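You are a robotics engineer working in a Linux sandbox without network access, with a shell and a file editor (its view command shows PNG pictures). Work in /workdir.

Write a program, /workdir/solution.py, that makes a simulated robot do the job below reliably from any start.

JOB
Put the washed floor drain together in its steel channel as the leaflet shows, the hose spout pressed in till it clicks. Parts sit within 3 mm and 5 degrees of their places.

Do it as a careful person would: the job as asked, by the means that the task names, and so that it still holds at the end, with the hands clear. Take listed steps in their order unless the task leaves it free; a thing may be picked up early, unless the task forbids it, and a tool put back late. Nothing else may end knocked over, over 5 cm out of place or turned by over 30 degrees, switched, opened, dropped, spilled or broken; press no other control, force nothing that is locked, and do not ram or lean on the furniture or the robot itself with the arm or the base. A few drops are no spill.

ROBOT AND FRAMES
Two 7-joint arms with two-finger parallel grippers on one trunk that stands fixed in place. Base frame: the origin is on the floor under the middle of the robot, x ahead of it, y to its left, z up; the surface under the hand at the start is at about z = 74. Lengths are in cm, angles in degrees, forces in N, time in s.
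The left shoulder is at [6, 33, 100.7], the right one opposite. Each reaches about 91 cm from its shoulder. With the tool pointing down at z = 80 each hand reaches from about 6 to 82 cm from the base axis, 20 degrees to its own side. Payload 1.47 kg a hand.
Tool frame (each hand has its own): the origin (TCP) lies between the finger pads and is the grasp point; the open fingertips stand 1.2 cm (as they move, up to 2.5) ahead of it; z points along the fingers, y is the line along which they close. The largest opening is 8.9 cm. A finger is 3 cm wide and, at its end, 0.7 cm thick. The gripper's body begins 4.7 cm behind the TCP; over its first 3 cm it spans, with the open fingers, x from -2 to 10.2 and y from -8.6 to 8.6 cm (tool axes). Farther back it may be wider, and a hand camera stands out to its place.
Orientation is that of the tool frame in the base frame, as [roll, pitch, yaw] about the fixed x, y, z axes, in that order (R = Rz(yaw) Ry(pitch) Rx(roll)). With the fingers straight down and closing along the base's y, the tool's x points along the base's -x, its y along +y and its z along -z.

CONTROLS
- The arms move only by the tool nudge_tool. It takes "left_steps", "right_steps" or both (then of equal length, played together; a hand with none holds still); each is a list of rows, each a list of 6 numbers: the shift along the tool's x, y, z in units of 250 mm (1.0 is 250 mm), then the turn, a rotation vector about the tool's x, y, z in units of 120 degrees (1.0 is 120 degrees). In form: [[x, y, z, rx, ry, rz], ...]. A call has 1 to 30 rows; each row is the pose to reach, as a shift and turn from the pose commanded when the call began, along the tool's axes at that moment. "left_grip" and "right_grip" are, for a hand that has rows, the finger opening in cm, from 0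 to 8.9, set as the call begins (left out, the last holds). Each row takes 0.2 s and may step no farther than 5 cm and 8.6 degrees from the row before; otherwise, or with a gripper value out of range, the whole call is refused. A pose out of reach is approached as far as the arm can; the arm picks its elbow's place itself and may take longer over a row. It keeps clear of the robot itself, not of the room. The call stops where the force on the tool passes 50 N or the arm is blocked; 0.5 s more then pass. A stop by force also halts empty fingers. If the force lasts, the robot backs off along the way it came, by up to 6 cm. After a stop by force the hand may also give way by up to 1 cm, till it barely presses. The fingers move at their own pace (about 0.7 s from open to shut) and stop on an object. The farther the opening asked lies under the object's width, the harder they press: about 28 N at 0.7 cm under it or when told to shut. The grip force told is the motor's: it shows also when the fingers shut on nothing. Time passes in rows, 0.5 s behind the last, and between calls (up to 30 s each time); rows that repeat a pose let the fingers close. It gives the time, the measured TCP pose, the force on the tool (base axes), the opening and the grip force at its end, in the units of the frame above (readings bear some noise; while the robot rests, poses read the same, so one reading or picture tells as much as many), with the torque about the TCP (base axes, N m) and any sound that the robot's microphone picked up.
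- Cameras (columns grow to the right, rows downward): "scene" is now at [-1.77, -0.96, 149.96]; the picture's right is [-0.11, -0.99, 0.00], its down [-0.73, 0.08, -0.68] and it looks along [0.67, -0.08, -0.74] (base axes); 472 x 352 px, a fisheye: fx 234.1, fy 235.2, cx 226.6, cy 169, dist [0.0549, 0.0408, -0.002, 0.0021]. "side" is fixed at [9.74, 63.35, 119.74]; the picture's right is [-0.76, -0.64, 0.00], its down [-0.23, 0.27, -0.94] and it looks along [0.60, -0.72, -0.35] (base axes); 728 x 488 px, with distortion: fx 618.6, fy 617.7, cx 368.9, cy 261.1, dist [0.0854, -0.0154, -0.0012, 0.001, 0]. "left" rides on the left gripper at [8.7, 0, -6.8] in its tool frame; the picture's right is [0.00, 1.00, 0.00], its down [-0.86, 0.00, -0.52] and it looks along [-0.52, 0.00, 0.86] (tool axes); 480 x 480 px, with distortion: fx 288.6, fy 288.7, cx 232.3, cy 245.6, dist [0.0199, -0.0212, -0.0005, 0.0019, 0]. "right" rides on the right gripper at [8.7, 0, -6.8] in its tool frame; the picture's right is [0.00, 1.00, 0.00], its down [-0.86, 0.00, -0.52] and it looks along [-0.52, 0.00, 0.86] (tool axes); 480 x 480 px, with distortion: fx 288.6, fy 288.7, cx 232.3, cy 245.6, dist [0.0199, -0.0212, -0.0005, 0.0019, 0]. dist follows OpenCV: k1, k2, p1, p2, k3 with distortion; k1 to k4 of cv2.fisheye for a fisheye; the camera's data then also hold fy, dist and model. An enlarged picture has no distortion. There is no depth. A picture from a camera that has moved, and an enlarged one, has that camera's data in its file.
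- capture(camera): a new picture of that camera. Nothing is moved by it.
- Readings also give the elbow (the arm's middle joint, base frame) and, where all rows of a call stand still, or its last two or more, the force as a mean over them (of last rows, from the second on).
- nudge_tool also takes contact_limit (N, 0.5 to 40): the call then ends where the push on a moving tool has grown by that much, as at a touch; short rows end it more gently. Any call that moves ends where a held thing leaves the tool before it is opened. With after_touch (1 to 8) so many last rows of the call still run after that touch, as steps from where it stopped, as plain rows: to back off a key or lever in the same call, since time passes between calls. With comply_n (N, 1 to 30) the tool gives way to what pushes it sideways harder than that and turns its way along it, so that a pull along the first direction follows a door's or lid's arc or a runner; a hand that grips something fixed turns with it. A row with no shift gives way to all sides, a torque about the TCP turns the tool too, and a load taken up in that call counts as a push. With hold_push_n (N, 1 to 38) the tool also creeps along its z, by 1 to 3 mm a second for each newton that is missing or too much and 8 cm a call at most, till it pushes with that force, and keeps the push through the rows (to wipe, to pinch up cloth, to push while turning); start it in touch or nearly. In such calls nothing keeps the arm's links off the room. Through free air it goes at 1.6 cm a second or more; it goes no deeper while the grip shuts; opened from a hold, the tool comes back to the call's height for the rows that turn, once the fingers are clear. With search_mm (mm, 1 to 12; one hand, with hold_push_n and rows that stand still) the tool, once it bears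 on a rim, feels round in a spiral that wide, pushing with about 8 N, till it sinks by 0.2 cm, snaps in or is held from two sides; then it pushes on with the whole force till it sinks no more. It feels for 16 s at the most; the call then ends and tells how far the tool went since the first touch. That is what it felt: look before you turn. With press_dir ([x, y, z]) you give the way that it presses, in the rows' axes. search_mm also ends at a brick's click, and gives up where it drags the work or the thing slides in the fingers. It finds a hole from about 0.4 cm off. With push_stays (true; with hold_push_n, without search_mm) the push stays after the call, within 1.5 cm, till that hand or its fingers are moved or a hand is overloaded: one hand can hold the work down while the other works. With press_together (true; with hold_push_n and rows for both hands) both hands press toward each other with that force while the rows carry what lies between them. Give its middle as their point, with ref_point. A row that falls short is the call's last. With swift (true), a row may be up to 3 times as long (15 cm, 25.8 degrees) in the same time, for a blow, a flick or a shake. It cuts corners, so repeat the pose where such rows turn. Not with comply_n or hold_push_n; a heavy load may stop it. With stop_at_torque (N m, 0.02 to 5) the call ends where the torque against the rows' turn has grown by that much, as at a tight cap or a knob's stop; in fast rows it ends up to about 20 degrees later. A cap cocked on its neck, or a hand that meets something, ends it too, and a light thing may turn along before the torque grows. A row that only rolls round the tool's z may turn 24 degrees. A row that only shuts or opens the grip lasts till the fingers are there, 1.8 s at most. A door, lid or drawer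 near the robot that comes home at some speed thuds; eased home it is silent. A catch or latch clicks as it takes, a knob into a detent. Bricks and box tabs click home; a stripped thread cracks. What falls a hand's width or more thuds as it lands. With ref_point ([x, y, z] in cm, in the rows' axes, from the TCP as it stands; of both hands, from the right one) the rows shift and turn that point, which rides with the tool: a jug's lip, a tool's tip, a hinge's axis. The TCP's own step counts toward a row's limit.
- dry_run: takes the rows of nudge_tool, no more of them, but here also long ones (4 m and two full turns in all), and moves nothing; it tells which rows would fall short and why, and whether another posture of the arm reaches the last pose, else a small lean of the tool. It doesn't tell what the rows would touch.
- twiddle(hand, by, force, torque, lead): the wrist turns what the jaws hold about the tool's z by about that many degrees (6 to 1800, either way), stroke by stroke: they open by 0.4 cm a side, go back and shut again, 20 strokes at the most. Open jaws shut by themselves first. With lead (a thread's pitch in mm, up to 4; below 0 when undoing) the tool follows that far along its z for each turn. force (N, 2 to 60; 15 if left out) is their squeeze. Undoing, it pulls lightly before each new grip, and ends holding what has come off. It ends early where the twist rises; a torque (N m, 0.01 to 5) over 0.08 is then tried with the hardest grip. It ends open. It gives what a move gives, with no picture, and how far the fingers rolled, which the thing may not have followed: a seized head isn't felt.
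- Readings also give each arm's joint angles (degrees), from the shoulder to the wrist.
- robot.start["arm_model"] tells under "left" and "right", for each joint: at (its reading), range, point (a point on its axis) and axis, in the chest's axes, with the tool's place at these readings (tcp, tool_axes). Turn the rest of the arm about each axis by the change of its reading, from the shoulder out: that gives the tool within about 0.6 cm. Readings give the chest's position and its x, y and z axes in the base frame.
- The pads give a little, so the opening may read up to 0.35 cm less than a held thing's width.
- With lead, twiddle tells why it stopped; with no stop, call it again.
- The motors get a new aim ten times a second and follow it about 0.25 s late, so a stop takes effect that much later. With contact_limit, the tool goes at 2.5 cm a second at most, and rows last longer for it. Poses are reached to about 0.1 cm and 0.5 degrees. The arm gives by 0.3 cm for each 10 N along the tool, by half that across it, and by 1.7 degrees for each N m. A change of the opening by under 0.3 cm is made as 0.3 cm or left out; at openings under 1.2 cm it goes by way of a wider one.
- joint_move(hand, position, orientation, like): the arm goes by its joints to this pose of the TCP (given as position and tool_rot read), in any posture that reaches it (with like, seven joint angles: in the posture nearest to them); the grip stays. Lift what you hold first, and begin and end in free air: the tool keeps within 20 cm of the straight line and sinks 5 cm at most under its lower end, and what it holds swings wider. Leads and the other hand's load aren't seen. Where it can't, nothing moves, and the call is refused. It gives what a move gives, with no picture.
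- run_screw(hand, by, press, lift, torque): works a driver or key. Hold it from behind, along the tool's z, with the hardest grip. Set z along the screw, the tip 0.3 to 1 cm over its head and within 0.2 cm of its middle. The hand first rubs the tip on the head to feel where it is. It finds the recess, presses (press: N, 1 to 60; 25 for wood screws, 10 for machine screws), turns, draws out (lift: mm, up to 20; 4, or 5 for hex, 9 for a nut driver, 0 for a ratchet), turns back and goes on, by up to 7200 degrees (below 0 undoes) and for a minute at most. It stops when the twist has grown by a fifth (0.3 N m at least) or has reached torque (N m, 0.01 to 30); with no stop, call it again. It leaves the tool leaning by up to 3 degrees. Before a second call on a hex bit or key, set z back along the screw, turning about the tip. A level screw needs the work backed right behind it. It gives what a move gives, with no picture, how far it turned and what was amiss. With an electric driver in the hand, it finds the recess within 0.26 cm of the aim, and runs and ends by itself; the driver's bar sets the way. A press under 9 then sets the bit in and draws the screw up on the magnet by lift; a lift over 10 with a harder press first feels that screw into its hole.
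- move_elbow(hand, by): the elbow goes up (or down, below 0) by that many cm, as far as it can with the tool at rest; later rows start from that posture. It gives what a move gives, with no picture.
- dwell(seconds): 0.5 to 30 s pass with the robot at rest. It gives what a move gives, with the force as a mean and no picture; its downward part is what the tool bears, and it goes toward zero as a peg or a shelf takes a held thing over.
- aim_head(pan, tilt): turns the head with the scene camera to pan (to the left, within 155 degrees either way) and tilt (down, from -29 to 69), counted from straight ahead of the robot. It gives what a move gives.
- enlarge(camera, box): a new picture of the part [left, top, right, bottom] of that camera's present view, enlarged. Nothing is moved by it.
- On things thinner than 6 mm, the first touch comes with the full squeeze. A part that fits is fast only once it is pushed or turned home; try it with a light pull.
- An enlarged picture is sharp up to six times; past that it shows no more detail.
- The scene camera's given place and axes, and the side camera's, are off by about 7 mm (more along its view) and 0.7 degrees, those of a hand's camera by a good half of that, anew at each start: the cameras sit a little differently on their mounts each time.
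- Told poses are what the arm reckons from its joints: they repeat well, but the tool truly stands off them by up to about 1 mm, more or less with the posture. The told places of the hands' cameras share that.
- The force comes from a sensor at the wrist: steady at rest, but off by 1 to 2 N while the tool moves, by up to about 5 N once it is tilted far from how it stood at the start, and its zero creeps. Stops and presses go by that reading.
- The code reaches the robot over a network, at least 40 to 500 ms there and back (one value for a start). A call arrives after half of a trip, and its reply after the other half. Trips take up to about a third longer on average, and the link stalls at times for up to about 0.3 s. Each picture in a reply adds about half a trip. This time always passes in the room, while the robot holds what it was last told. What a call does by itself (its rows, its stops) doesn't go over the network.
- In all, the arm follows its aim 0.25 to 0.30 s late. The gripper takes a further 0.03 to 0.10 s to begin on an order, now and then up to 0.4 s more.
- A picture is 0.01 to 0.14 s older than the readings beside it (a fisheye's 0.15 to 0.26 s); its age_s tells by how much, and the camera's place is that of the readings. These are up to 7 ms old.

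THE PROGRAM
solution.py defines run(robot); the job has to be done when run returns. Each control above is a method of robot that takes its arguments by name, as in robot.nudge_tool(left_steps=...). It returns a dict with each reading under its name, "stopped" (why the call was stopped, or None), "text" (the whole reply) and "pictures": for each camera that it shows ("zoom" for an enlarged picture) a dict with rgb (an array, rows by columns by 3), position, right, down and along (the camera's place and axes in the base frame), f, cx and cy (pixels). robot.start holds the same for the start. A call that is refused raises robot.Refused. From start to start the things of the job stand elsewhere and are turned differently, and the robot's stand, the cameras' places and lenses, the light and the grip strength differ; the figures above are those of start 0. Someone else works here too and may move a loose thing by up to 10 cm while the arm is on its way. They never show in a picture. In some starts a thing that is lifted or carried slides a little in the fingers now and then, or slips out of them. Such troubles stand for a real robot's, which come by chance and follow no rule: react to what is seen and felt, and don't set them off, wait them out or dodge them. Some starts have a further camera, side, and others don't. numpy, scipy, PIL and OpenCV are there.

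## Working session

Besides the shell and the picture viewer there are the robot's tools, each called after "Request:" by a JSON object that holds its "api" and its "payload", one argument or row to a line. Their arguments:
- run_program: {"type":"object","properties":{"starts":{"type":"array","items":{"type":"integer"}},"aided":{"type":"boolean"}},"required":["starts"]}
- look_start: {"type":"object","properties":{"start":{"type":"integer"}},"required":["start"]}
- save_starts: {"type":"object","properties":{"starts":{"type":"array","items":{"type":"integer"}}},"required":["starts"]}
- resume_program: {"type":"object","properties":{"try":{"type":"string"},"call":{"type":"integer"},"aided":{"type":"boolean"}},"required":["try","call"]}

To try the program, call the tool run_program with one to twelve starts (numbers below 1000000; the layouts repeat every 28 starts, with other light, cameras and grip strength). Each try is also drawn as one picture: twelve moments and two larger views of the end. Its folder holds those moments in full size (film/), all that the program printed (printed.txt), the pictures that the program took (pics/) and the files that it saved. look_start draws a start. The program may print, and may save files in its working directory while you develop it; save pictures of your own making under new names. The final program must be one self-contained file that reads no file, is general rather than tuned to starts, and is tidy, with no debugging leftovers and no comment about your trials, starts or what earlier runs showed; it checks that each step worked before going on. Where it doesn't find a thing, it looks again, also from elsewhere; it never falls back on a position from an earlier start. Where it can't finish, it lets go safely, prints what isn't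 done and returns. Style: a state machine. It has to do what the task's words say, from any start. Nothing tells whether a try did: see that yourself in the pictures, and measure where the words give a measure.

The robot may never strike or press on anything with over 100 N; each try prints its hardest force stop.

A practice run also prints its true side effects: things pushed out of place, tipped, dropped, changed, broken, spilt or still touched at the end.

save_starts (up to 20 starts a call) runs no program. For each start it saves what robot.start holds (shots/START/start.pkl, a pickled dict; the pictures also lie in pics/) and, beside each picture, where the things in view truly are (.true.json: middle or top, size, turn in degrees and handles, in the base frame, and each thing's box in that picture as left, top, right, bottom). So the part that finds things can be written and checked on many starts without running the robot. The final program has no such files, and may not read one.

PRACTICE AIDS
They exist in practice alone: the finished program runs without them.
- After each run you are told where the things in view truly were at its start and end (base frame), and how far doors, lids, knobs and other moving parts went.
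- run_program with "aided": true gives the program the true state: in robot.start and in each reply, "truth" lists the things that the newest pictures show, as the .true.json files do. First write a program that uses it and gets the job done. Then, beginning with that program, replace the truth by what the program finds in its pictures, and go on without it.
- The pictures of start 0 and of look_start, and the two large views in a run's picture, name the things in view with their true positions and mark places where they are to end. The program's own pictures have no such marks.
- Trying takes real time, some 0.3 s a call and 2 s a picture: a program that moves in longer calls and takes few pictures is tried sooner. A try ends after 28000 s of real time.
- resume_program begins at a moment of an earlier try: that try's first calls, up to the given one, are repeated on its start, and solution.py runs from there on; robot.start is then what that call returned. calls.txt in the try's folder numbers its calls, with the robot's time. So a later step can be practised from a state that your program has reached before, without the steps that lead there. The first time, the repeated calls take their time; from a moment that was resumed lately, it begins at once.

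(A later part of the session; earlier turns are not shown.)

```bash
cd /workdir && sed -n 1,470p dev/src/60_job.py
```

```text
# ---------------------------------------------------------------- the job

class State(Enum):
    PREPARE = auto()
    SURVEY = auto()
    CALIBRATE = auto()
    TAKE_STOCK = auto()
    NEXT_PART = auto()
    SEARCH = auto()
    FIND = auto()
    PLAN = auto()
    MAKE_ROOM = auto()
    DRAW_NEAR = auto()
    PICK = auto()
    INSPECT = auto()
    HAND_OVER = auto()
    PUT_DOWN = auto()
    SEAT = auto()
    CHECK = auto()
    PRESS = auto()
    REVIEW = auto()
    PUSH_BACK = auto()
    RECOVER = auto()
    LET_GO = auto()
    FINISH = auto()
    END = auto()


AFTER_TROUBLE = {State.PUSH_BACK: State.FINISH, State.LET_GO: State.FINISH, State.FINISH: State.END}


@dataclass
class Move:
    """A planned step: the state that carries it out, with the hand, the grip, the pose and the route that it needs."""
    cost: float = np.inf
    state: State = None
    hand: Hand = None
    grip: Grip = None
    target: np.ndarray = None
    route: np.ndarray = None


def cheapest(moves):
    return min(moves, key=lambda move: move.cost, default=Move())


@dataclass
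class Effort:
    """What has been tried with the present part, so that no failure is repeated in the same way."""
    clicks: int = 0             # those heard before it
    steps: int = 0
    troubles: int = 0
    troubles_in_hand: int = 0
    searches: int = 0
    presses: int = 0
    last_seen: np.ndarray = None
    picks: list = field(default_factory=list)
    refusing_seats: list = field(default_factory=list)
    false_spots: list = field(default_factory=list)
    poor_views: list = field(default_factory=list)


TABLE = 74
# Where a hand looks over the table from, round by round: x, y (to its own side), z, heading (outward), lean.
OVERVIEWS = ((50, 20, 112, 0, 42), (56, 38, 111, -10, 36), (44, 24, 112, 0, 12), (44, 46, 112, 20, 40),
             (42, 4, 112, 0, 36), (62, 14, 111, 0, 22))
HEAD_PANS = (0, 12, -12)
CALIBRATION_LEANS = ((45, 55), (0, 10), (0, 10), (0, 10), (45, 55))
GLIMPSED, SURE, PLAIN = 1.2, 1.4, 1.9   # scores by which a thing counts as seen from afar, from close by, beyond doubt
SUPPORTED = 0.36                        # the share of its outline that has to show where a thing is expected
# How a held part may have slid: along the tool's x and z, and about its y.
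SMALL_SLIPS = ((0, 0, 0), (0, 0, 14), (0, 0, -14), (0.6, 0, 0), (-0.6, 0, 0), (0, 0.6, 0))
LARGE_SLIPS = tuple(product((0, -1.2, 1.2), (0, 1), (0, -20, 20, -40, 40, -65, 65)))
NUDGES = ((0, 0), (0, 0.15), (0, -0.15), (0.15, 0), (-0.15, 0))
PUSHES = (24, 33, 40)
GIVE = 0.07                             # how far arm and fingers give, in cm for each newton
GRIP_ERROR = 0.15                       # by how much a grip may turn out tighter at the seat than it was planned
SHOVE = 4                               # how far the channel is pushed at a time to make room
ASTRAY = 4.5                            # from farther off its place than this, it is pushed back in the end
DRAW = 6                                # how far a part is drawn nearer at a time
MOST_STEPS = 100                        # for one part
MOST_SETBACKS = 4                       # how often the job goes back to a part that was done


class Job:
    def __init__(self, robot):
        self.link = Link(robot)
        self.hands = left, right = Hand(self.link, 'left'), Hand(self.link, 'right')
        left.other, right.other = right, left
        self.table = TABLE
        self.leaflet, self.channel = Thing(KINDS['leaflet']), Thing(KINDS['channel'])
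        self.parts = [Thing(KINDS[name]) for name in ORDER]
        self.lid = self.grate, _ = self.parts[-2:]
        self.hand, self.part, self.move, self.effort = left, None, None, Effort()
        self.overviews, self.rounds, self.setbacks, self.calibrated, self.lost = [], 0, 0, False, False
        self.shoved = np.zeros(3)

    def run(self, state=State.PREPARE):
        while state is not State.END:
            self.effort.steps += 1
            if self.effort.steps > MOST_STEPS and state is not State.FINISH:
                state = State.LET_GO
            try:
                state = getattr(self, state.name.lower())()
            except (Trouble, ValueError, IndexError, cv2.error) as trouble:     # also a degenerate view or plan
                print(f'{state.name}: {trouble}')
                self.lost |= isinstance(trouble, Lost)
                state = AFTER_TROUBLE.get(state, State.RECOVER)
        missing = [part.kind.name for part in self.parts if not part.done]
        print('Not done: ' + ', '.join(missing) if missing else 'The drain is put together.')

    # ---- what is known

    def others(self, *things):
        return [t for t in (self.leaflet, self.channel, *self.parts) if t.pose is not None and t not in things]

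    def scene(self, *without):
        return Scene(self.table, self.others(*without, *(hand.load for hand in self.hands)))

    @property
    def drain(self):
        return [self.channel] + [part for part in self.parts if part.done]

    @property
    def cover(self):
        """The thing by which the drain's place is told: the grate once it is on, till then the channel."""
        return self.grate if self.grate.done else self.channel

    @property
    def free_seats(self):
        """The poses in the channel's frame that the present part may end in."""
        kind = self.part.kind
        taken = [part.seat for part in self.drain if part.kind is kind]
        return np.concatenate([seat @ kind.spins for seat in kind.seats if all(apart(seat, T)[0] > 1 for T in taken)])

    @property
    def out_of_turn(self):
        """Whether a part that comes before the present one has to be done again."""
        return not all(part.done for part in self.parts[:self.parts.index(self.part)])

    @property
    def clicked(self):
        return self.link.clicks > self.effort.clicks

    def misfit(self, part):
        """A part's shift from its seat, and its angle to it."""
        T = inv(self.channel.pose) @ part.pose
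        angle = apart(part.seat, T)[1] if part.kind.spin else angle_between(T[:3, 2], UP)
        return put(T, part.shape.middle) - put(part.seat, part.shape.middle), angle

    def entered(self, part):
        """Whether a part stands in the guide that leads to its seat."""
        off, angle = self.misfit(part)
        return norm(off[:2]) < 0.8 and off[2] < part.kind.mouth + 0.3 and angle < 16

    def place_drain(self, T):
        """Takes T for the cover's pose, and moves the whole drain with it."""
        cover = self.cover
        T = min(T @ cover.kind.spins, key=lambda spun: apart(spun, cover.pose)[1])
        self.channel.pose = flattened(T if cover is self.channel else T @ inv(cover.seat))
        for part in self.drain[1:]:
            part.pose = self.channel.pose @ part.seat

    def nearest_hand(self, point):
        return min(self.hands, key=lambda hand: norm(point - hand.arm.shoulder) - 5 * (hand is self.hand))

    def use(self, hand):
        """Makes this the working hand and parks the other one, after making way for it if need be."""
        self.hand, other = hand, hand.other
        if not (other.parked or hand.parked) and other.way_to(other.home, self.scene().aloft()) is None:
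            hand.park(self.scene())
        other.park(self.scene())
        return hand

    # ---- measuring and handling

    def take_overviews(self):
        x, y, z, heading, lean = OVERVIEWS[self.rounds % len(OVERVIEWS)]
        self.rounds += 1
        self.overviews = []
        for hand in (self.hand, self.hand.other):
            goal = shift(x, y * hand.arm.side, z) @ aim(heading * hand.arm.side, lean)
            self.use(hand).travel(goal, self.scene(), WIDEST)
            self.overviews.append(hand.look())
            if hand.camera.table_tint is None:
                hand.camera.table_tint = np.median(self.overviews[-1].tint()[0][100:300].reshape(-1, 2), axis=0)

    def score(self, kind, T, views, others):
        """How well the views bear out a thing, less what speaks against that place."""
        middle = put(T, kind.shape.middle)
        disproved = sum(norm(middle - spot) < 2.5 for spot in self.effort.false_spots)
        colourless = kind.colour == 'grey' and kind.seats and middle[2] > self.table + 6
        absurd = len(views) > 1 and self.calibrated and not Scene(self.table, others).bears(kind.shape, T)
        return judge(kind, T, views, others) - 0.3 * disproved + 0.3 * bool(colourless) - 0.6 * absurd

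    def spot(self, things, spread):
        """Looks for these things in the overviews; the best matches get their places first."""
        others, found = self.others(), []
        for kind, view in product(dict.fromkeys(thing.kind for thing in things), self.overviews):
            for T in search(kind, view, np.array([62, view.eye[1], self.table]), 45, others, spread):
                found.append((self.score(kind, T, self.overviews, others), Thing(kind, T)))
        for score, match in sorted(found, key=lambda pair: -pair[0]):
            wanted = [thing for thing in things if thing.kind is match.kind and thing.pose is None]
            if score > GLIMPSED and wanted and not any(match.overlaps(other) for other in self.others()):
                wanted[0].pose = match.pose

    def spot_leaflet(self):
        """Looks for the leaflet, whose print faces the robot, with the head's camera: only that one sees all of it."""
        kind, others = self.leaflet.kind, self.others(self.leaflet)
        self.link.call('aim_head', pan=HEAD_PANS[self.rounds % len(HEAD_PANS)], tilt=44)
        picture = self.link.call('enlarge', camera='scene', box=[100, 45, 355, 300])['pictures']['zoom']
        view = View.of(picture, Camera(), np.vstack([hand.balls for hand in self.hands]))
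        matcher = Matcher(view, kind, np.array([85, 0, self.table]), others)
        rests = np.array([kind.resting(*kind.tilts, heading) for heading in range(-40, 41, 8)])
        guesses = [matcher.best(shift(85, y, self.table + z) @ rests, 15)[1]
                   for y, z in product((-25, 0, 25), (0, -2.5, 2.5))]
        T, support = best_fit(LEAFLET, guesses, [view], others, (3, 3, 3, 0.02, 0.02, 0.3))
        if support > SUPPORTED and judge(kind, T, [view], others) > SURE:
            self.leaflet.pose = shift(*T[:2, 3], self.table) @ kind.resting(*kind.tilts, heading_of(T))

    def measure_leaflet(self):
        """Draws the leaflet's pose onto the overviews, which show its foot."""
        leaflet = self.leaflet
        if leaflet.pose is not None:
            guesses = [shift(x, y, 0) @ leaflet.pose for x, y in product((0, -2, 2), repeat=2)]
            T, support = best_fit(LEAFLET, guesses, self.overviews, self.others(leaflet), ON_TABLE)
            leaflet.pose = T if support > SUPPORTED + 0.14 else leaflet.pose

    def ranked(self, poses, views):
        """Poses of the present part with their scores, the likeliest first."""
        kind, others = self.part.kind, self.others(self.part)
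        scored = [(self.score(kind, T, views, others), T) for T in poses
                  if not any(Thing(kind, T).overlaps(other) for other in others if other.kind is kind)]
        return sorted(scored, key=lambda pair: -pair[0]) or [(0, None)]

    def refitted(self, ranking, views, spread):
        """The best of a ranking's first poses once they are fitted to all these views, with its score."""
        shape, others = self.part.shape, self.others(self.part)
        poses = [best_fit(shape, [T], views, others, spread)[0] for score, T in ranking[:4] if score]
        return self.ranked(poses, views)[0]

    def measure_drain(self, views, least=SUPPORTED):
        cover = self.cover
        T, support = best_fit(cover.shape, [cover.pose], views, self.others(cover), LEVEL)
        if support < (least if apart(T, cover.pose)[0] < 0.3 else SUPPORTED):
            raise Trouble('the channel is not where it was')
        self.place_drain(T)

    def search_drain(self, view, spread):
        """The cover's pose in a view, wherever it may have been moved; None if it does not show."""
        cover, others = self.cover, self.others(*self.drain)
        poses = search(cover.kind, view, cover.pose[:3, 3], 14, others, spread, 2)
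        poses.append(best_fit(cover.shape, [cover.pose], [view], others, spread)[0])
        T = max(poses, key=lambda T: judge(cover.kind, T, [view], others))
        if fit(cover.shape, T, [view], others, spread, FINE)[1] > SUPPORTED:
            return min(T @ cover.kind.spins, key=lambda spun: apart(spun, cover.pose)[1])
        return None

    def forget_lid(self):
        """Takes it that the grate is off, and the spout with it."""
        for part in self.lid:
            part.pose, part.done = None, False

    def shows_bare(self, view):
        """Whether the basket or a comb shows plainly, as neither does under the grate."""
        return any(judge(part.kind, part.pose, [view], self.others(part, *self.lid)) > GLIMPSED
                   for part in self.drain[1:] if not part.kind.pusher and part not in self.lid)

    def spot_loose_grate(self, view):
        """Looks whether the grate lies askew on the channel and hides it."""
        grate, others = self.grate, self.others(self.grate, *self.drain)
        if self.part not in self.lid or any(hand.load is grate for hand in self.hands):
            return False
        poses = search_tumbled(grate.kind, view, put(self.channel.pose, [(x, 0, 11.6) for x in (-7, 7)]), 8, others)
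        T, support = best_fit(GRATE, poses, [view], others, LOOSE)
        if support > SUPPORTED + 0.08:
            if grate.done:
                self.forget_lid()
            grate.pose = T
        return grate.pose is T

    def locate_drain(self, hand):
        """Finds the drain afresh, in two views that agree; returns them."""
        views, found = [], []
        for _ in range(4):
            views.append(hand.look_at(self.channel.top, self.scene(), views, margin=2 if found else 12))
            if self.grate.done and self.shows_bare(views[-1]):
                self.forget_lid()
            T = self.search_drain(views[-1], LEVEL)
            if T is None and self.spot_loose_grate(views[-1]):
                T = self.search_drain(views[-1], LEVEL)
            if T is not None:
                found = [view for view in found if apart(T, self.cover.pose)[0] < 1] + views[-1:]
                self.place_drain(T)
            if len(found) == 2:
                self.measure_drain(found)
                return found
        raise Trouble('the channel does not show')

    def measure_load(self, hand, views):
        """Finds how the held part sits in the fingers."""
        part, tool = hand.load, hand.pose
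        for slips in (SMALL_SLIPS, LARGE_SLIPS):
            guesses = [tool @ shift(x, 0, z) @ turn('y', a) @ inv(hand.grip.pose) for x, z, a in slips]
            T, support = best_fit(part.shape, guesses, views, self.others(part), IN_HAND, tool[:3, :3])
            if support > SUPPORTED + 0.08:
                break
        if support < SUPPORTED:
            raise Trouble(f'the {part.kind.name} does not show in the fingers')
        part.pose, hand.grip = T, replace(hand.grip, pose=inv(T) @ tool)

    def leave(self, climb):
        """Lets go and rises; a part that clings to a finger is gripped again."""
        hand, part = self.hand, self.part
        hand.release(hand.grip.width + LOOSENING)
        inward = put(inv(hand.grip.pose), part.shape.middle)[1]
        if abs(inward) > 1.5 and not part.kind.spin:
            hand.move(hand.pose @ shift(0, np.sign(inward) * LOOSENING / 2, 0))
            hand.set_fingers(hand.grip.width + 2 * LOOSENING)
            if part.middle[2] < self.table + 3:     # a leaning finger stays wedged in the bore till it is set upright
                tips = hand.pose @ shift(0, 0, fingertip(hand.width))
                hand.feel(shift(tips[:3, 3]) @ aim(heading_of(tips)) @ inv(tips) @ hand.pose, 8, 0.3)
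        hand.rise(3)
        view, others = hand.look(part.middle + 1.5 * UP, part.shape.radius + 3), self.others(part)
        stayed = fit(part.shape, part.pose, [view], others, LOOSE)
        hanging = [hand.pose @ shift(0, y, 0) @ inv(hand.grip.pose) for y in (0, -LOOSENING, LOOSENING)]
        came = best_fit(part.shape, hanging, [view], others, LOOSE)
        if came[1] > max(stayed[1], SUPPORTED) and came[0][2, 3] - part.pose[2, 3] > 2:
            part.pose = hanging[0]
            hand.take(part, hand.grip)
            raise Trouble(f'the {part.kind.name} clings to a finger')
        hand.rise(climb - 3)

    def shove(self):
        """Pushes the channel along as planned, and finds it again."""
        hand, start = self.use(self.move.hand), self.move.target
        hand.travel(shift(0, 0, 6) @ start, self.scene(), WIDEST)
        if not hand.feel(start, 6, 0.4):
            raise Trouble('the fingers met something')
        self.shoved += unit(self.move.route[:3, 3]) * SHOVE
        hand.feel(self.move.route @ start, 30, 0.25)
        hand.move(start)
        self.locate_drain(hand)

    # ---- planning

    def plan_seat(self, hand, grip):
        if not grip.final:
            return Move()
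        kind, seats = self.part.kind, self.free_seats
        scene = replace(self.scene(self.part), slack=GRIP_ERROR if hand.load else 0)
        places = self.channel.pose @ shift(0, 0, kind.entry - OVERRUN) @ seats
        detour = [apart(hand.pose, place @ grip.pose) @ (0.01, 0.004) * bool(hand.load) for place in places]
        refused = [sum(2 * (apart(seat, T) < (1, 20)).sum() for T in self.effort.refusing_seats) for seat in seats]
        climb = scene.climb(kind.shape, places[0])
        cost, i = plan_release(hand.arm, grip, places, scene, climb, np.add(detour, refused))
        return Move(cost, State.SEAT, hand, grip, None if i is None else seats[i])

    def seating_grips(self, hand):
        """A few different grips with which this hand could seat the part."""
        grips = [grip for grip in self.part.kind.grips if not grip.swivel]
        return distinct(grips, 4, lambda grip: np.isfinite(self.plan_seat(hand, grip).cost))

    def plan_hand_over(self, hand, grip, takes):
        kind, scene, moves = self.part.kind, self.scene(self.part), []
        for take in takes:
            cost, place, taken = plan_handover(hand.arm, grip, hand.other.arm, take, kind, scene)
            if place is not None:
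                moves.append(Move(3 + cost + taken.cost, State.HAND_OVER, hand, taken, place))
        return cheapest(moves)

    def plan_put_down(self, hand, grip):
        """The best way to lay the held part on a free spot: upright, else as it can rest, else to tip over."""
        kind, scene, moves = self.part.kind, self.scene(self.part), []
        spots = np.array([(x, y, self.table + 2) for x, y in product(range(36, 69, 4), range(-40, 41, 4))], float)
        room = Scene(-np.inf, scene.things).room(dots(spots, kind.shape.radius), 7)
        cost = np.abs(spots[:, :2] - (46, 10 * hand.arm.side)).sum(1) / 6 - room
        spots = spots[np.argsort(np.where(room > 1, cost, np.inf))[:min((room > 1).sum(), 12):2]]
        ways = [(12 if tilt else 6, [T @ kind.spins for T in rests]) for tilt, rests in zip(kind.tilts, kind.rests)]
        held = [kind.grounded(aim(heading, 10) @ inv(grip.pose)) for heading in range(0, 360, 20)]
        tips = Scene(0, []).room(placed(sweep(grip.width), held[0] @ grip.pose)).min()
        ways.append((16, shift(0, 0, max(0.2 - tips, 0)) @ held))
        for penalty, rests in ways:
            places = np.array([shift(x, y, self.table) @ rests for x, y, _ in spots]).reshape(-1, 4, 4)
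            places = places[(places @ grip.pose)[:, 2, 2] < -0.4]
            if len(places):
                aside = np.abs(places[:, 1, 3]) / 30
                cost, i = plan_release(hand.arm, grip, shift(0, 0, 0.15) @ places, scene, HEADROOM + 1.8, aside)
                moves.append(Move(cost + penalty, State.PUT_DOWN, hand, grip, None if i is None else places[i]))
        return cheapest(moves)

    def plan_regrip(self, hand, grip, takes):
        """The best way to a new grip: one of those that the other hand takes, or any after laying the part down."""
        return cheapest([self.plan_hand_over(hand, grip, takes), self.plan_put_down(hand, grip)])

    def plan_shove(self, gain, spared):
        """The best way to push the channel along with both fingers, past the spared things; gain rates each shift."""
        scene, moves = self.scene(), []
        for heading, hand in product((0, 90, 180, 270), self.hands):
            frame = self.channel.pose @ turn('z', heading)
            way = frame[:3, 0] * SHOVE
            if gain(way) < 0.5 or Scene(-np.inf, spared).room(self.channel.swept(way)).min() < 0.3:
                continue
            side = frame @ shift(-CHANNEL.half[heading // 90 % 2] - 2.6, 0, 7.8)
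            poses = np.array([side @ aim(back, lean) @ shift(0, 0, -fingertip(WIDEST))
                              for back, lean in product((0, 180), (0, 12, -12))])
            push = shift(frame[:3, 0] * (SHOVE + 1))
            tightness, strain = partial(scene.tightness, [WIDEST]), hand.arm.solve(push @ poses)[1]
            cost, i, _ = best_pose(hand.arm, poses, scene, tightness, [route(6)], strain)
            if i is not None:
                cost += 16 - gain(way) + 15 * (norm(self.shoved + way) > ASTRAY)
                moves.append(Move(cost, State.MAKE_ROOM, hand, None, poses[i], push))
        return cheapest(moves)

    def plan_room(self):
        """The best way to push the channel off the part, which its feet may graze."""
        part, to_channel = self.part, inv(self.channel.pose)
        points = put(part.pose, part.shape.sparse)

        def gain(way):
            grazed = cKDTree(self.channel.swept(way)[:, :3]).query(points)[0] < 0.6
            before, after = (beside(put(to_channel, [part.middle - p])) for p in (0, way))
            return (after - before - 8 * grazed.mean()) * (norm(self.shoved + way) < ASTRAY + SHOVE)

        if points[:, 2].max() > self.table + 7 or beside(put(to_channel, points)) > 7:
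            return Move()
        return self.plan_shove(gain, self.others(part, *self.drain))

    def plan_draw(self):
        """The best way to draw the part nearer over the table: the grate under both fingertips, others between them."""
        def tightness(poses):
            return scene.tightness((opening, 3), poses) + Scene(-np.inf, [part]).tightness([opening], poses[:1])

        part, scene, moves = self.part, self.scene(self.part), []
        opening = 3 if part is self.grate else WIDEST
        for hand, bearing in product(self.hands, (0, -30, 30, -55, 55)):
            x, y, _ = part.middle - hand.arm.shoulder
            heading = np.degrees(np.arctan2(y, x))
            way = turn('z', heading + bearing)[:3, 0] * -DRAW
            if Scene(-np.inf, scene.things).room(part.swept(way)).min() < 0.5:
                continue
            if part is self.grate:
                spots = put(part.pose, list(product(range(-12, 13, 3), (-4.4, 0, 4.4), (0.9,))))
            else:
                spots = [(*(part.middle + 0.7 * unit(way))[:2], self.table + 0.4)]
            poses = np.array([shift(p) @ fingertips(heading + swing, lean, 3)
                              for p, swing, lean in product(spots, (0, -25, 25, -50, 50), range(14, 48, 3))])
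            lever = np.abs(np.cross(unit(way), poses[:, :3, 3] - part.middle)[:, 2])
            cost, i, _ = best_pose(hand.arm, poses, scene, tightness, [np.vstack([route(4, way), route(6)])], lever / 4)
            if i is not None:
                grip = Grip(inv(part.pose) @ poses[i], opening)
                moves.append(Move(cost + abs(bearing) / 20, State.DRAW_NEAR, hand, grip, poses[i], shift(way)))
        return cheapest(moves)

    def picks(self, grips, worth=lambda: np.inf):
        """The ways to take the part with these grips, as long as they cost less than is worth it."""
        part, scene = self.part, self.scene(self.part)
        routes = [route(scene.climb(part.shape, part.pose), aside) for aside in ways_out(part, self.channel)]
        for grip, hand in product(grips, self.hands if routes else ()):
            if grip.cost >= worth():
                return
            cost, goal, shifts = plan_pick(hand.arm, part, grip, scene, routes, self.effort.picks)
            if grip.cost + cost < worth():
                yield Move(grip.cost + cost, State.PICK, hand, grip, goal, shifts)

    def plan_detour(self, grips, best):
        """The best of these picks that leads on to a new grip, if it is better than best."""
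        picks = sorted(self.picks(grips), key=lambda pick: pick.cost)
```

```bash
cd /workdir && sed -n 470,880p dev/src/60_job.py
```

```text
        picks = sorted(self.picks(grips), key=lambda pick: pick.cost)
        for hand in self.hands:
            own = {id(pick.grip): pick for pick in picks if pick.hand is hand}
            takes = self.seating_grips(hand.other) if own else []
            for grip in distinct((pick.grip for pick in own.values()), 6):
                pick = own[id(grip)]
                if pick.cost + 3 < best.cost:
                    best = cheapest([best, replace(pick, cost=pick.cost + self.plan_regrip(hand, grip, takes).cost)])
        return best

    # ---- states

    def prepare(self):
        for hand in self.hands:
            hand.swing(hand.home)
        return State.SURVEY

    def survey(self):
        for hand in (self.hand, self.hand.other):
            hand.park(self.scene())
        self.channel.pose = None
        self.spot_leaflet()
        self.take_overviews()
        self.spot([self.channel], ROUGHLY_LEVEL)
        if self.channel.pose is None or (self.leaflet.pose is None and self.rounds < 3):
            return State.SURVEY
        return State.CALIBRATE

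    def calibrate(self):
        """Learns from several views of the channel how each camera sits on its mount."""
        reference = None
        for hand in (self.hand, self.hand.other):
            self.use(hand)
            views, poses, poor = [], [], []
            while len(views) < len(CALIBRATION_LEANS):
                view = hand.look_at(self.channel.top, self.scene(), views + poor, leans=CALIBRATION_LEANS[len(views)])
                T = self.search_drain(view, ROUGHLY_LEVEL)
                if T is None and len(poor) < 3:
                    poor.append(view)
                elif T is None or (poses and apart(T, poses[0])[0] > 3):
                    raise Trouble('the channel is not where it was')
                else:
                    views.append(view)
                    poses.append(T)
            T = fit_mount(hand.camera, CHANNEL, views, poses)
            others, spread = self.others(self.channel), (1, 1, 1, 0.005, 0.005, 0.3)
            T, support = fit(CHANNEL, T, views, others, spread, FINE, camera=hand.camera)
            if support < SUPPORTED:
                raise Trouble(f'the {hand.name} camera\'s views do not agree')
            if reference is not None and apart(T, reference)[0] < 0.4:
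                hand.bias = hand.bias + reference[:3, 3] - T[:3, 3]
            else:
                reference = T
        self.place_drain(reference)
        self.table, self.calibrated, self.effort = reference[2, 3], True, Effort()
        return State.TAKE_STOCK

    def take_stock(self):
        """Finds what is still loose on the table in overviews; what is missing is looked for once more."""
        loose = [part for part in self.parts if not part.done]
        for part in loose:
            if part.pose is not None and part.middle[2] < self.table + 5:
                part.pose = None
        for _ in range(2):
            missing = [part for part in loose if part.pose is None]
            if missing:
                if not self.overviews:
                    self.take_overviews()
                self.measure_leaflet()
                self.spot([part for part in missing if part is self.grate], ON_TABLE)
                self.spot([part for part in missing if part is not self.grate], ON_TABLE)
            self.overviews = []
        return State.FIND if self.part else State.NEXT_PART

    def next_part(self):
        waiting = [part for part in self.parts if not part.done]
        if not waiting:
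            return State.PUSH_BACK
        going_back = self.part is not None and not self.part.done
        self.setbacks += going_back
        if self.setbacks > MOST_SETBACKS:
            return State.FINISH
        self.part, self.effort = waiting[0], Effort(self.link.clicks)
        return State.REVIEW if self.part is self.grate and not going_back and self.setbacks < 3 else State.FIND

    def search(self):
        """Looks for the part in turn around its last place, in the drain, all over the table and under the channel."""
        part, kind, effort, channel = self.part, self.part.kind, self.effort, self.channel.pose
        if part.pose is not None:
            effort.last_seen, part.pose = part.middle, None
        place, effort.searches = ('around', 'drain', 'table', 'under')[effort.searches % 4], effort.searches + 1
        if place == 'table' or effort.last_seen is None and effort.searches == 1:
            return State.TAKE_STOCK
        if place == 'around' and effort.last_seen is not None:
            below = shift(*effort.last_seen[:2], self.table)
            points = put(below, [(7 + kind.shape.radius) * turn('z', a)[:3, 0] for a in range(0, 360, 20)])
            perches, reach = put(below, [0.45 * kind.shape.radius * UP]), 10
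        elif place == 'under':
            points = put(channel, [(x, (-1) ** (effort.searches // 4) * 4.5, 2) for x in range(-14, 15, 2)])
            perches, reach = put(channel, [(x, 0, 2) for x in (-8, 8)]), 8
        else:
            points, height = self.channel.top, 13 if self.grate.done else 12 if part is self.grate else 9.3
            perches, reach = put(channel, [(x, 0, height) for x in (-11, -4, 4, 11)]), 5
        middle, others = points.mean(0), self.others(part)
        views = [self.use(self.nearest_hand(middle)).look_at(points, self.scene(), effort.poor_views[-3:], margin=8)]
        poses = search(kind, views[0], np.r_[middle[:2], self.table], 18, others)
        if place == 'drain' or self.ranked(poses, views)[0][0] < SURE:
            poses += search_tumbled(kind, views[0], perches, reach, others, 4 * len(perches))
        if place == 'drain':        # in any one view, its slots and edges may pass for the part
            views.append(self.hand.look_at(points, self.scene(), views, margin=8))
            poses = [best_fit(kind.shape, [T], views, others, LOOSE)[0] for T in (*poses, *(channel @ kind.seats))]
        score, T = self.ranked(poses, views)[0]
        if score < GLIMPSED - 0.4 * (place == 'drain' and self.grate.done):
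            effort.poor_views += views
            return State.SEARCH
        part.pose = T
        return State.FIND

    def find(self):
        """Looks at the part from two sides, to know where and how it lies."""
        part, kind, effort = self.part, self.part.kind, self.effort
        if self.out_of_turn:
            return State.NEXT_PART
        if part.pose is None:
            return State.SEARCH
        hand, others, middle = self.use(self.nearest_hand(part.middle)), self.others(part), part.middle
        views = [hand.look_at(part.top, self.scene(), effort.poor_views[-2:], margin=4)]
        resting = self.ranked(search(kind, views[0], np.r_[middle[:2], self.table], 4, others, count=2), views)
        tumbled = [(0, None)]
        if resting[0][0] < PLAIN:
            poses = search_tumbled(kind, views[0], [middle], 3, others, 5)
            tumbled = self.ranked(poses + [best_fit(kind.shape, [part.pose], views, others, LOOSE)[0]], views)
        score = max(resting[0][0], tumbled[0][0])
        if score > GLIMPSED:
            part.pose = (resting if resting[0][0] == score else tumbled)[0][1]
            views.append(hand.look_at(part.top, self.scene(), views, margin=4))
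            resting, tumbled = self.refitted(resting, views, LEVEL), self.refitted(tumbled, views, LOOSE)
            score, T = resting if resting[0] > tumbled[0] - 0.08 else tumbled
        if score < SURE:
            effort.false_spots.append(middle)
            effort.poor_views.append(views[0])
            part.pose = part.pose if effort.last_seen is None else None
            return State.SEARCH
        part.pose, effort.searches, effort.last_seen = T, 0, None
        part.seat = min(self.free_seats, key=lambda seat: apart(self.channel.pose @ seat, T) @ (1, 0.02))
        return State.CHECK if self.entered(part) else State.PLAN

    def plan(self):
        """Chooses hand and grip: one that also seats the part if it can be, else one that leads to such a grip."""
        grips, best = self.part.kind.grips, Move()
        for pick in self.picks([grip for grip in grips if grip.final], lambda: best.cost):
            best = cheapest([best, replace(pick, cost=pick.cost + self.plan_seat(pick.hand, pick.grip).cost)])
        if best.cost > 8:
            best = self.plan_detour(grips, cheapest([best, self.plan_room()]))
        if best.cost > 12:
            best = self.plan_detour(self.part.pinches(), best)
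        if np.isinf(best.cost) and self.part.middle[2] < self.table + 4:
            best = self.plan_draw()
        if np.isinf(best.cost):
            raise Trouble(f'there is no way to take the {self.part.kind.name}')
        self.move = best
        return best.state

    def make_room(self):
        """Pushes the channel off a part that lies too close to it to be taken."""
        self.shove()
        return State.FIND

    def draw_near(self):
        """Draws a part toward the robot when it lies too far off to be taken."""
        part, hand, start, way = self.part, self.use(self.move.hand), self.move.target, self.move.route
        opening = self.move.grip.width
        hand.travel(shift(0, 0, HEADROOM + 1.8) @ start, self.scene(), opening)
        if not hand.feel(shift(0, 0, 0.5 * (part is self.grate)) @ start, 6, 0.4):
            raise Trouble('the fingers met something')
        if part is not self.grate:
            hand.set_fingers(2 * part.shape.half[0] - 1)
            hand.feel(way @ hand.pose, 8, 0.4)
            hand.set_fingers(opening)
        elif hand.feel(shift(0, 0, -1.6) @ start, 6, 0.15):
            raise Trouble('the grate is not where it was')
        else:
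            down = (-UP @ hand.pose[:3, :3]).tolist()
            hand.play([hand.pose] * 3 + line(hand.pose, way @ hand.pose, 0.4, 2), hold_push_n=10, press_dir=down)
        part.pose = way @ part.pose
        hand.rise(4)
        return State.FIND

    def pick(self):
        part, grip, hand, effort = self.part, self.move.grip, self.use(self.move.hand), self.effort
        planned, relative, top = part.pose, inv(part.pose) @ self.move.target, self.move.route[-1]
        aside = top[:3, 3] * (1, 1, 0)
        hand.travel(top @ self.move.target, self.scene(), grip.opening)
        for stop in (aside if aside.any() else 3 * UP, 0 * UP, None):
            view = hand.look(part.middle, part.shape.radius + 1.5)
            part.pose, support = fit(part.shape, part.pose, [view], self.others(part), ON_TABLE)
            if support < SUPPORTED - 0.06 or (apart(part.pose, planned) > (0.8, 8)).any():
                part.pose = planned
                effort.picks.append(self.move.target)
                raise Lost(f'the {part.kind.name} is not where it was')
            if stop is not None and not hand.feel(shift(stop) @ part.pose @ relative, 6, 0.5 if stop.any() else 0.3):
                effort.picks.append(self.move.target)
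                raise Trouble('the fingers met something')
        hand.trim(part.pose @ relative)
        effort.picks.append(self.move.target)
        effort.clicks, effort.troubles_in_hand, effort.presses = self.link.clicks, 0, 0
        part.pose = part.swivelled(grip.swivel)
        hand.take(part, grip)
        for way in [aside + 0.3 * UP] * int(aside.any()) + [2 * UP]:
            if not hand.feel(shift(way) @ hand.pose, 12, 0.4):
                hand.release(grip.opening)
                raise Trouble(f'the {part.kind.name} is caught')
        hand.rise(top[2, 3] - 2)
        return State.INSPECT

    def inspect(self):
        """Looks at the part in the fingers and decides how it goes on from there."""
        hand, part = self.hand, self.part
        self.measure_load(hand, [hand.look(part.middle, part.shape.radius + 1.5)])
        self.move = self.plan_seat(hand, hand.grip)
        if np.isinf(self.move.cost):
            self.move = self.plan_regrip(hand, hand.grip, self.seating_grips(hand.other))
        if np.isinf(self.move.cost):
            raise Trouble(f'there is no way on with the {part.kind.name}')
        return self.move.state

    def hand_over(self):
        part, grip, giver, taker = self.part, self.move.grip, self.use(self.hand), self.hand.other
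        giver.travel(self.move.target @ giver.grip.pose, self.scene())
        taker.travel(part.pose @ grip.pose @ shift(0, 0, -STANDOFF), self.scene(), grip.opening)
        for back in (3, 0):
            self.measure_load(giver, [hand.look(part.middle, part.shape.radius + 1.5) for hand in self.hands])
            if (apart(part.pose, self.move.target) > (1, 10)).any():
                raise Trouble(f'the {part.kind.name} has slid in the fingers')
            if not taker.feel(part.pose @ grip.pose @ shift(0, 0, -back), 5, 0.3):
                raise Trouble('the hands met')
        taker.trim(part.pose @ grip.pose)
        taker.take(part, grip)
        self.hand = taker
        giver.release(giver.grip.opening)
        giver.move(giver.pose @ shift(0, 0, -STANDOFF))
        self.use(taker)
        return State.INSPECT

    def put_down(self):
        hand, place = self.use(self.hand), self.move.target
        hand.travel(shift(0, 0, HEADROOM + 1.8) @ place @ hand.grip.pose, self.scene())
        if hand.feel(shift(0, 0, 1) @ place @ hand.grip.pose, 5, 0.5):
            hand.feel(shift(0, 0, -0.2) @ place @ hand.grip.pose, 4, 0.15)
        self.effort.picks.clear()
        self.leave(HEADROOM + 1.8)
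        return State.FIND

    def seat(self):
        part, kind, hand = self.part, self.part.kind, self.use(self.hand)

        def goal(height, nudge=(0, 0)):
            return self.channel.pose @ shift(*nudge, height) @ part.seat @ hand.grip.pose

        def height():
            return part.pose[2, 3] - (self.channel.pose @ part.seat)[2, 3]

        part.seat = self.move.target
        climb = self.scene().climb(kind.shape, self.channel.pose @ part.seat)
        if kind.shape is GRATE:
            self.uncover_drain()
        hand.travel(goal(climb), self.scene())
        if kind.shape is not GRATE:
            self.measure_drain([hand.look()])
        for nudge in NUDGES:
            for above, force in ((kind.mouth + 0.6, 5), (kind.mouth + 0.6, None)):
                self.measure_load(hand, [hand.look(part.middle, kind.shape.radius + 1.5)])
                if (apart(hand.pose, goal(height())) > (1.2, 5)).any():
                    hand.rise(climb - height())
                    return State.INSPECT
                if not force:
                    hand.trim(goal(above, nudge))
                elif not hand.feel(goal(above, nudge), force, 0.4):
                    raise Trouble(f'the {kind.name} met something on its way down')
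            for force in (4.5, 11):
                free = hand.feel(goal(kind.entry - (0.15 if kind.entry else 0.7), nudge), force, 0.15)
                if free and not kind.entry and height() < -0.4:
                    raise Trouble(f'nothing bears the {kind.name}')
                if height() < kind.entry + 0.3:
                    self.leave(climb)
                    return State.CHECK
            hand.rise(kind.mouth + 0.6 - height())
        self.effort.refusing_seats.append(part.seat)
        raise Trouble(f'the {kind.name} does not go in')

    def uncover_drain(self):
        """Lets the free hand measure the channel, which the held grate hides from the other."""
        hand = self.hand
        if beside(put(inv(self.channel.pose) @ self.part.pose, GRATE.sparse)) < 0:
            hand.travel(shift(0, 20 * hand.arm.side, 0) @ hand.pose, self.scene())
        self.locate_drain(hand.other)
        self.use(hand)

    def check(self):
        """Measures the part against its place, from two sides."""
        part, kind, hand, effort, views = self.part, self.part.kind, self.hand, self.effort, []
        for _ in range(2):
            views.append(hand.look_at(part.top, self.scene(), effort.poor_views[-2:] + views, margin=5))
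        self.measure_drain(views, SUPPORTED - 0.12)
        seat = self.channel.pose @ part.seat
        guesses = seat, part.pose, shift(0, 0, kind.mouth) @ seat
        T, support = best_fit(kind.shape, guesses, views, self.others(part), LOOSE)
        if support < SUPPORTED:
            effort.poor_views += views
            raise Trouble(f'the {kind.name} does not show in its place')
        part.pose = T
        off, angle = self.misfit(part)
        snug = self.clicked if kind.clicks else off[2] < 0.1 and angle < 1.5
        if norm(off) < 0.26 and angle < 3.5 and (snug or not kind.pusher or effort.presses >= 2):
            part.done = True
            print(f'The {kind.name} sits within {10 * norm(off):.1f} mm and {angle:.1f} degrees of its place.')
            return State.NEXT_PART
        return State.PRESS if kind.pusher and self.entered(part) and effort.presses < len(PUSHES) else State.PLAN

    def press(self):
        """Pushes the part home with both fingertips, harder each time."""
        part, kind, scene = self.part, self.part.kind, self.scene(self.part)
        opening, height = kind.pusher
        places, moves = self.channel.pose @ part.seat @ kind.spins, []
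        for hand, lean in product(self.hands, (0, 10, 20)):
            tips = Grip(shift(0, 0, height) @ fingertips(0, lean, opening), opening)
            cost, i = plan_release(hand.arm, tips, places, scene, 7)
            if i is not None:
                cost += lean / 5 + (hand is not self.hand)
                moves.append(Move(cost, State.PRESS, hand, tips, places[i] @ tips.pose))
        if not moves:
            raise Trouble(f'the {kind.name} cannot be reached to press it')
        hand, home = self.use(cheapest(moves).hand), cheapest(moves).target
        relative, above = inv(self.channel.pose) @ home, max(self.misfit(part)[0][2], 0) + 0.7
        hand.travel(shift(0, 0, 7.5) @ home, self.scene(), opening)
        self.measure_drain([hand.look()])
        home = self.channel.pose @ relative
        hand.feel(shift(0, 0, above) @ home, 5, 0.4)
        for force in PUSHES[self.effort.presses:]:
            if hand.asked != opening:
                hand.set_fingers(opening)
            hand.trim(shift(0, 0, above) @ home)
            hand.push(shift(0, 0, -0.3 - GIVE * force) @ home, force)
            hand.release(max(opening, hand.width) + LOOSENING)
            hand.move(shift(0, 0, above) @ home)
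            if self.clicked or not kind.clicks:
                break
        self.effort.presses += 1
        hand.rise(7)
        part.pose = self.channel.pose @ part.seat
        return State.CHECK

    def review(self):
        """Before the grate hides them: are the basket and the combs still in their places?"""
        views = self.locate_drain(self.hand)
        for part in self.drain[1:]:
            if not part.kind.pusher:
                part.pose, support = fit(part.shape, part.pose, views, self.others(part), LOOSE)
                off, angle = self.misfit(part)
                part.done = support > SUPPORTED - 0.06 and norm(off) < 0.28 and angle < 4.5
        return State.FIND

    def push_back(self):
        """Brings the channel back to its place if it had to be pushed far."""
        if norm(self.shoved) <= ASTRAY:
            return State.FINISH
        self.move = self.plan_shove(lambda way: norm(self.shoved) - norm(self.shoved + way), self.others(*self.drain))
        if np.isinf(self.move.cost):
            raise Trouble('the channel cannot be pushed back')
        self.shove()
        return State.PUSH_BACK

    def recover(self):
        """Gets the hands clear and looks afresh; a part that gives trouble in the fingers is laid down."""
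        holder, effort = next((hand for hand in self.hands if hand.load), None), self.effort
        if not self.calibrated:
            return State.SURVEY
        if self.lost and self.part.pose is not None:
            effort.last_seen, effort.searches, self.part.pose = self.part.middle, 0, None
        for hand in self.hands:
            hand.back_off(self.scene())
        self.hand = holder or self.hand
        self.locate_drain(self.use(self.hand))
        self.lost, effort.troubles = False, effort.troubles + 1
        if holder:
            effort.troubles_in_hand += 1
            give_up = effort.troubles_in_hand % 3 == 0 or self.out_of_turn
            self.move = self.plan_put_down(holder, holder.grip) if give_up else Move()
            return self.move.state if np.isfinite(self.move.cost) else State.INSPECT
        return State.FIND if self.part and effort.troubles % 3 else State.TAKE_STOCK

    def let_go(self):
        """Lays down whatever is held."""
        for hand in self.hands:
            if hand.load:
                self.hand, self.move = hand, self.plan_put_down(hand, hand.grip)
                if np.isfinite(self.move.cost):
                    self.put_down()
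        return State.FINISH

    def finish(self):
        self.use(self.hand.other).park(self.scene())
        return State.END


def run(robot):
    Job(robot).run()
```

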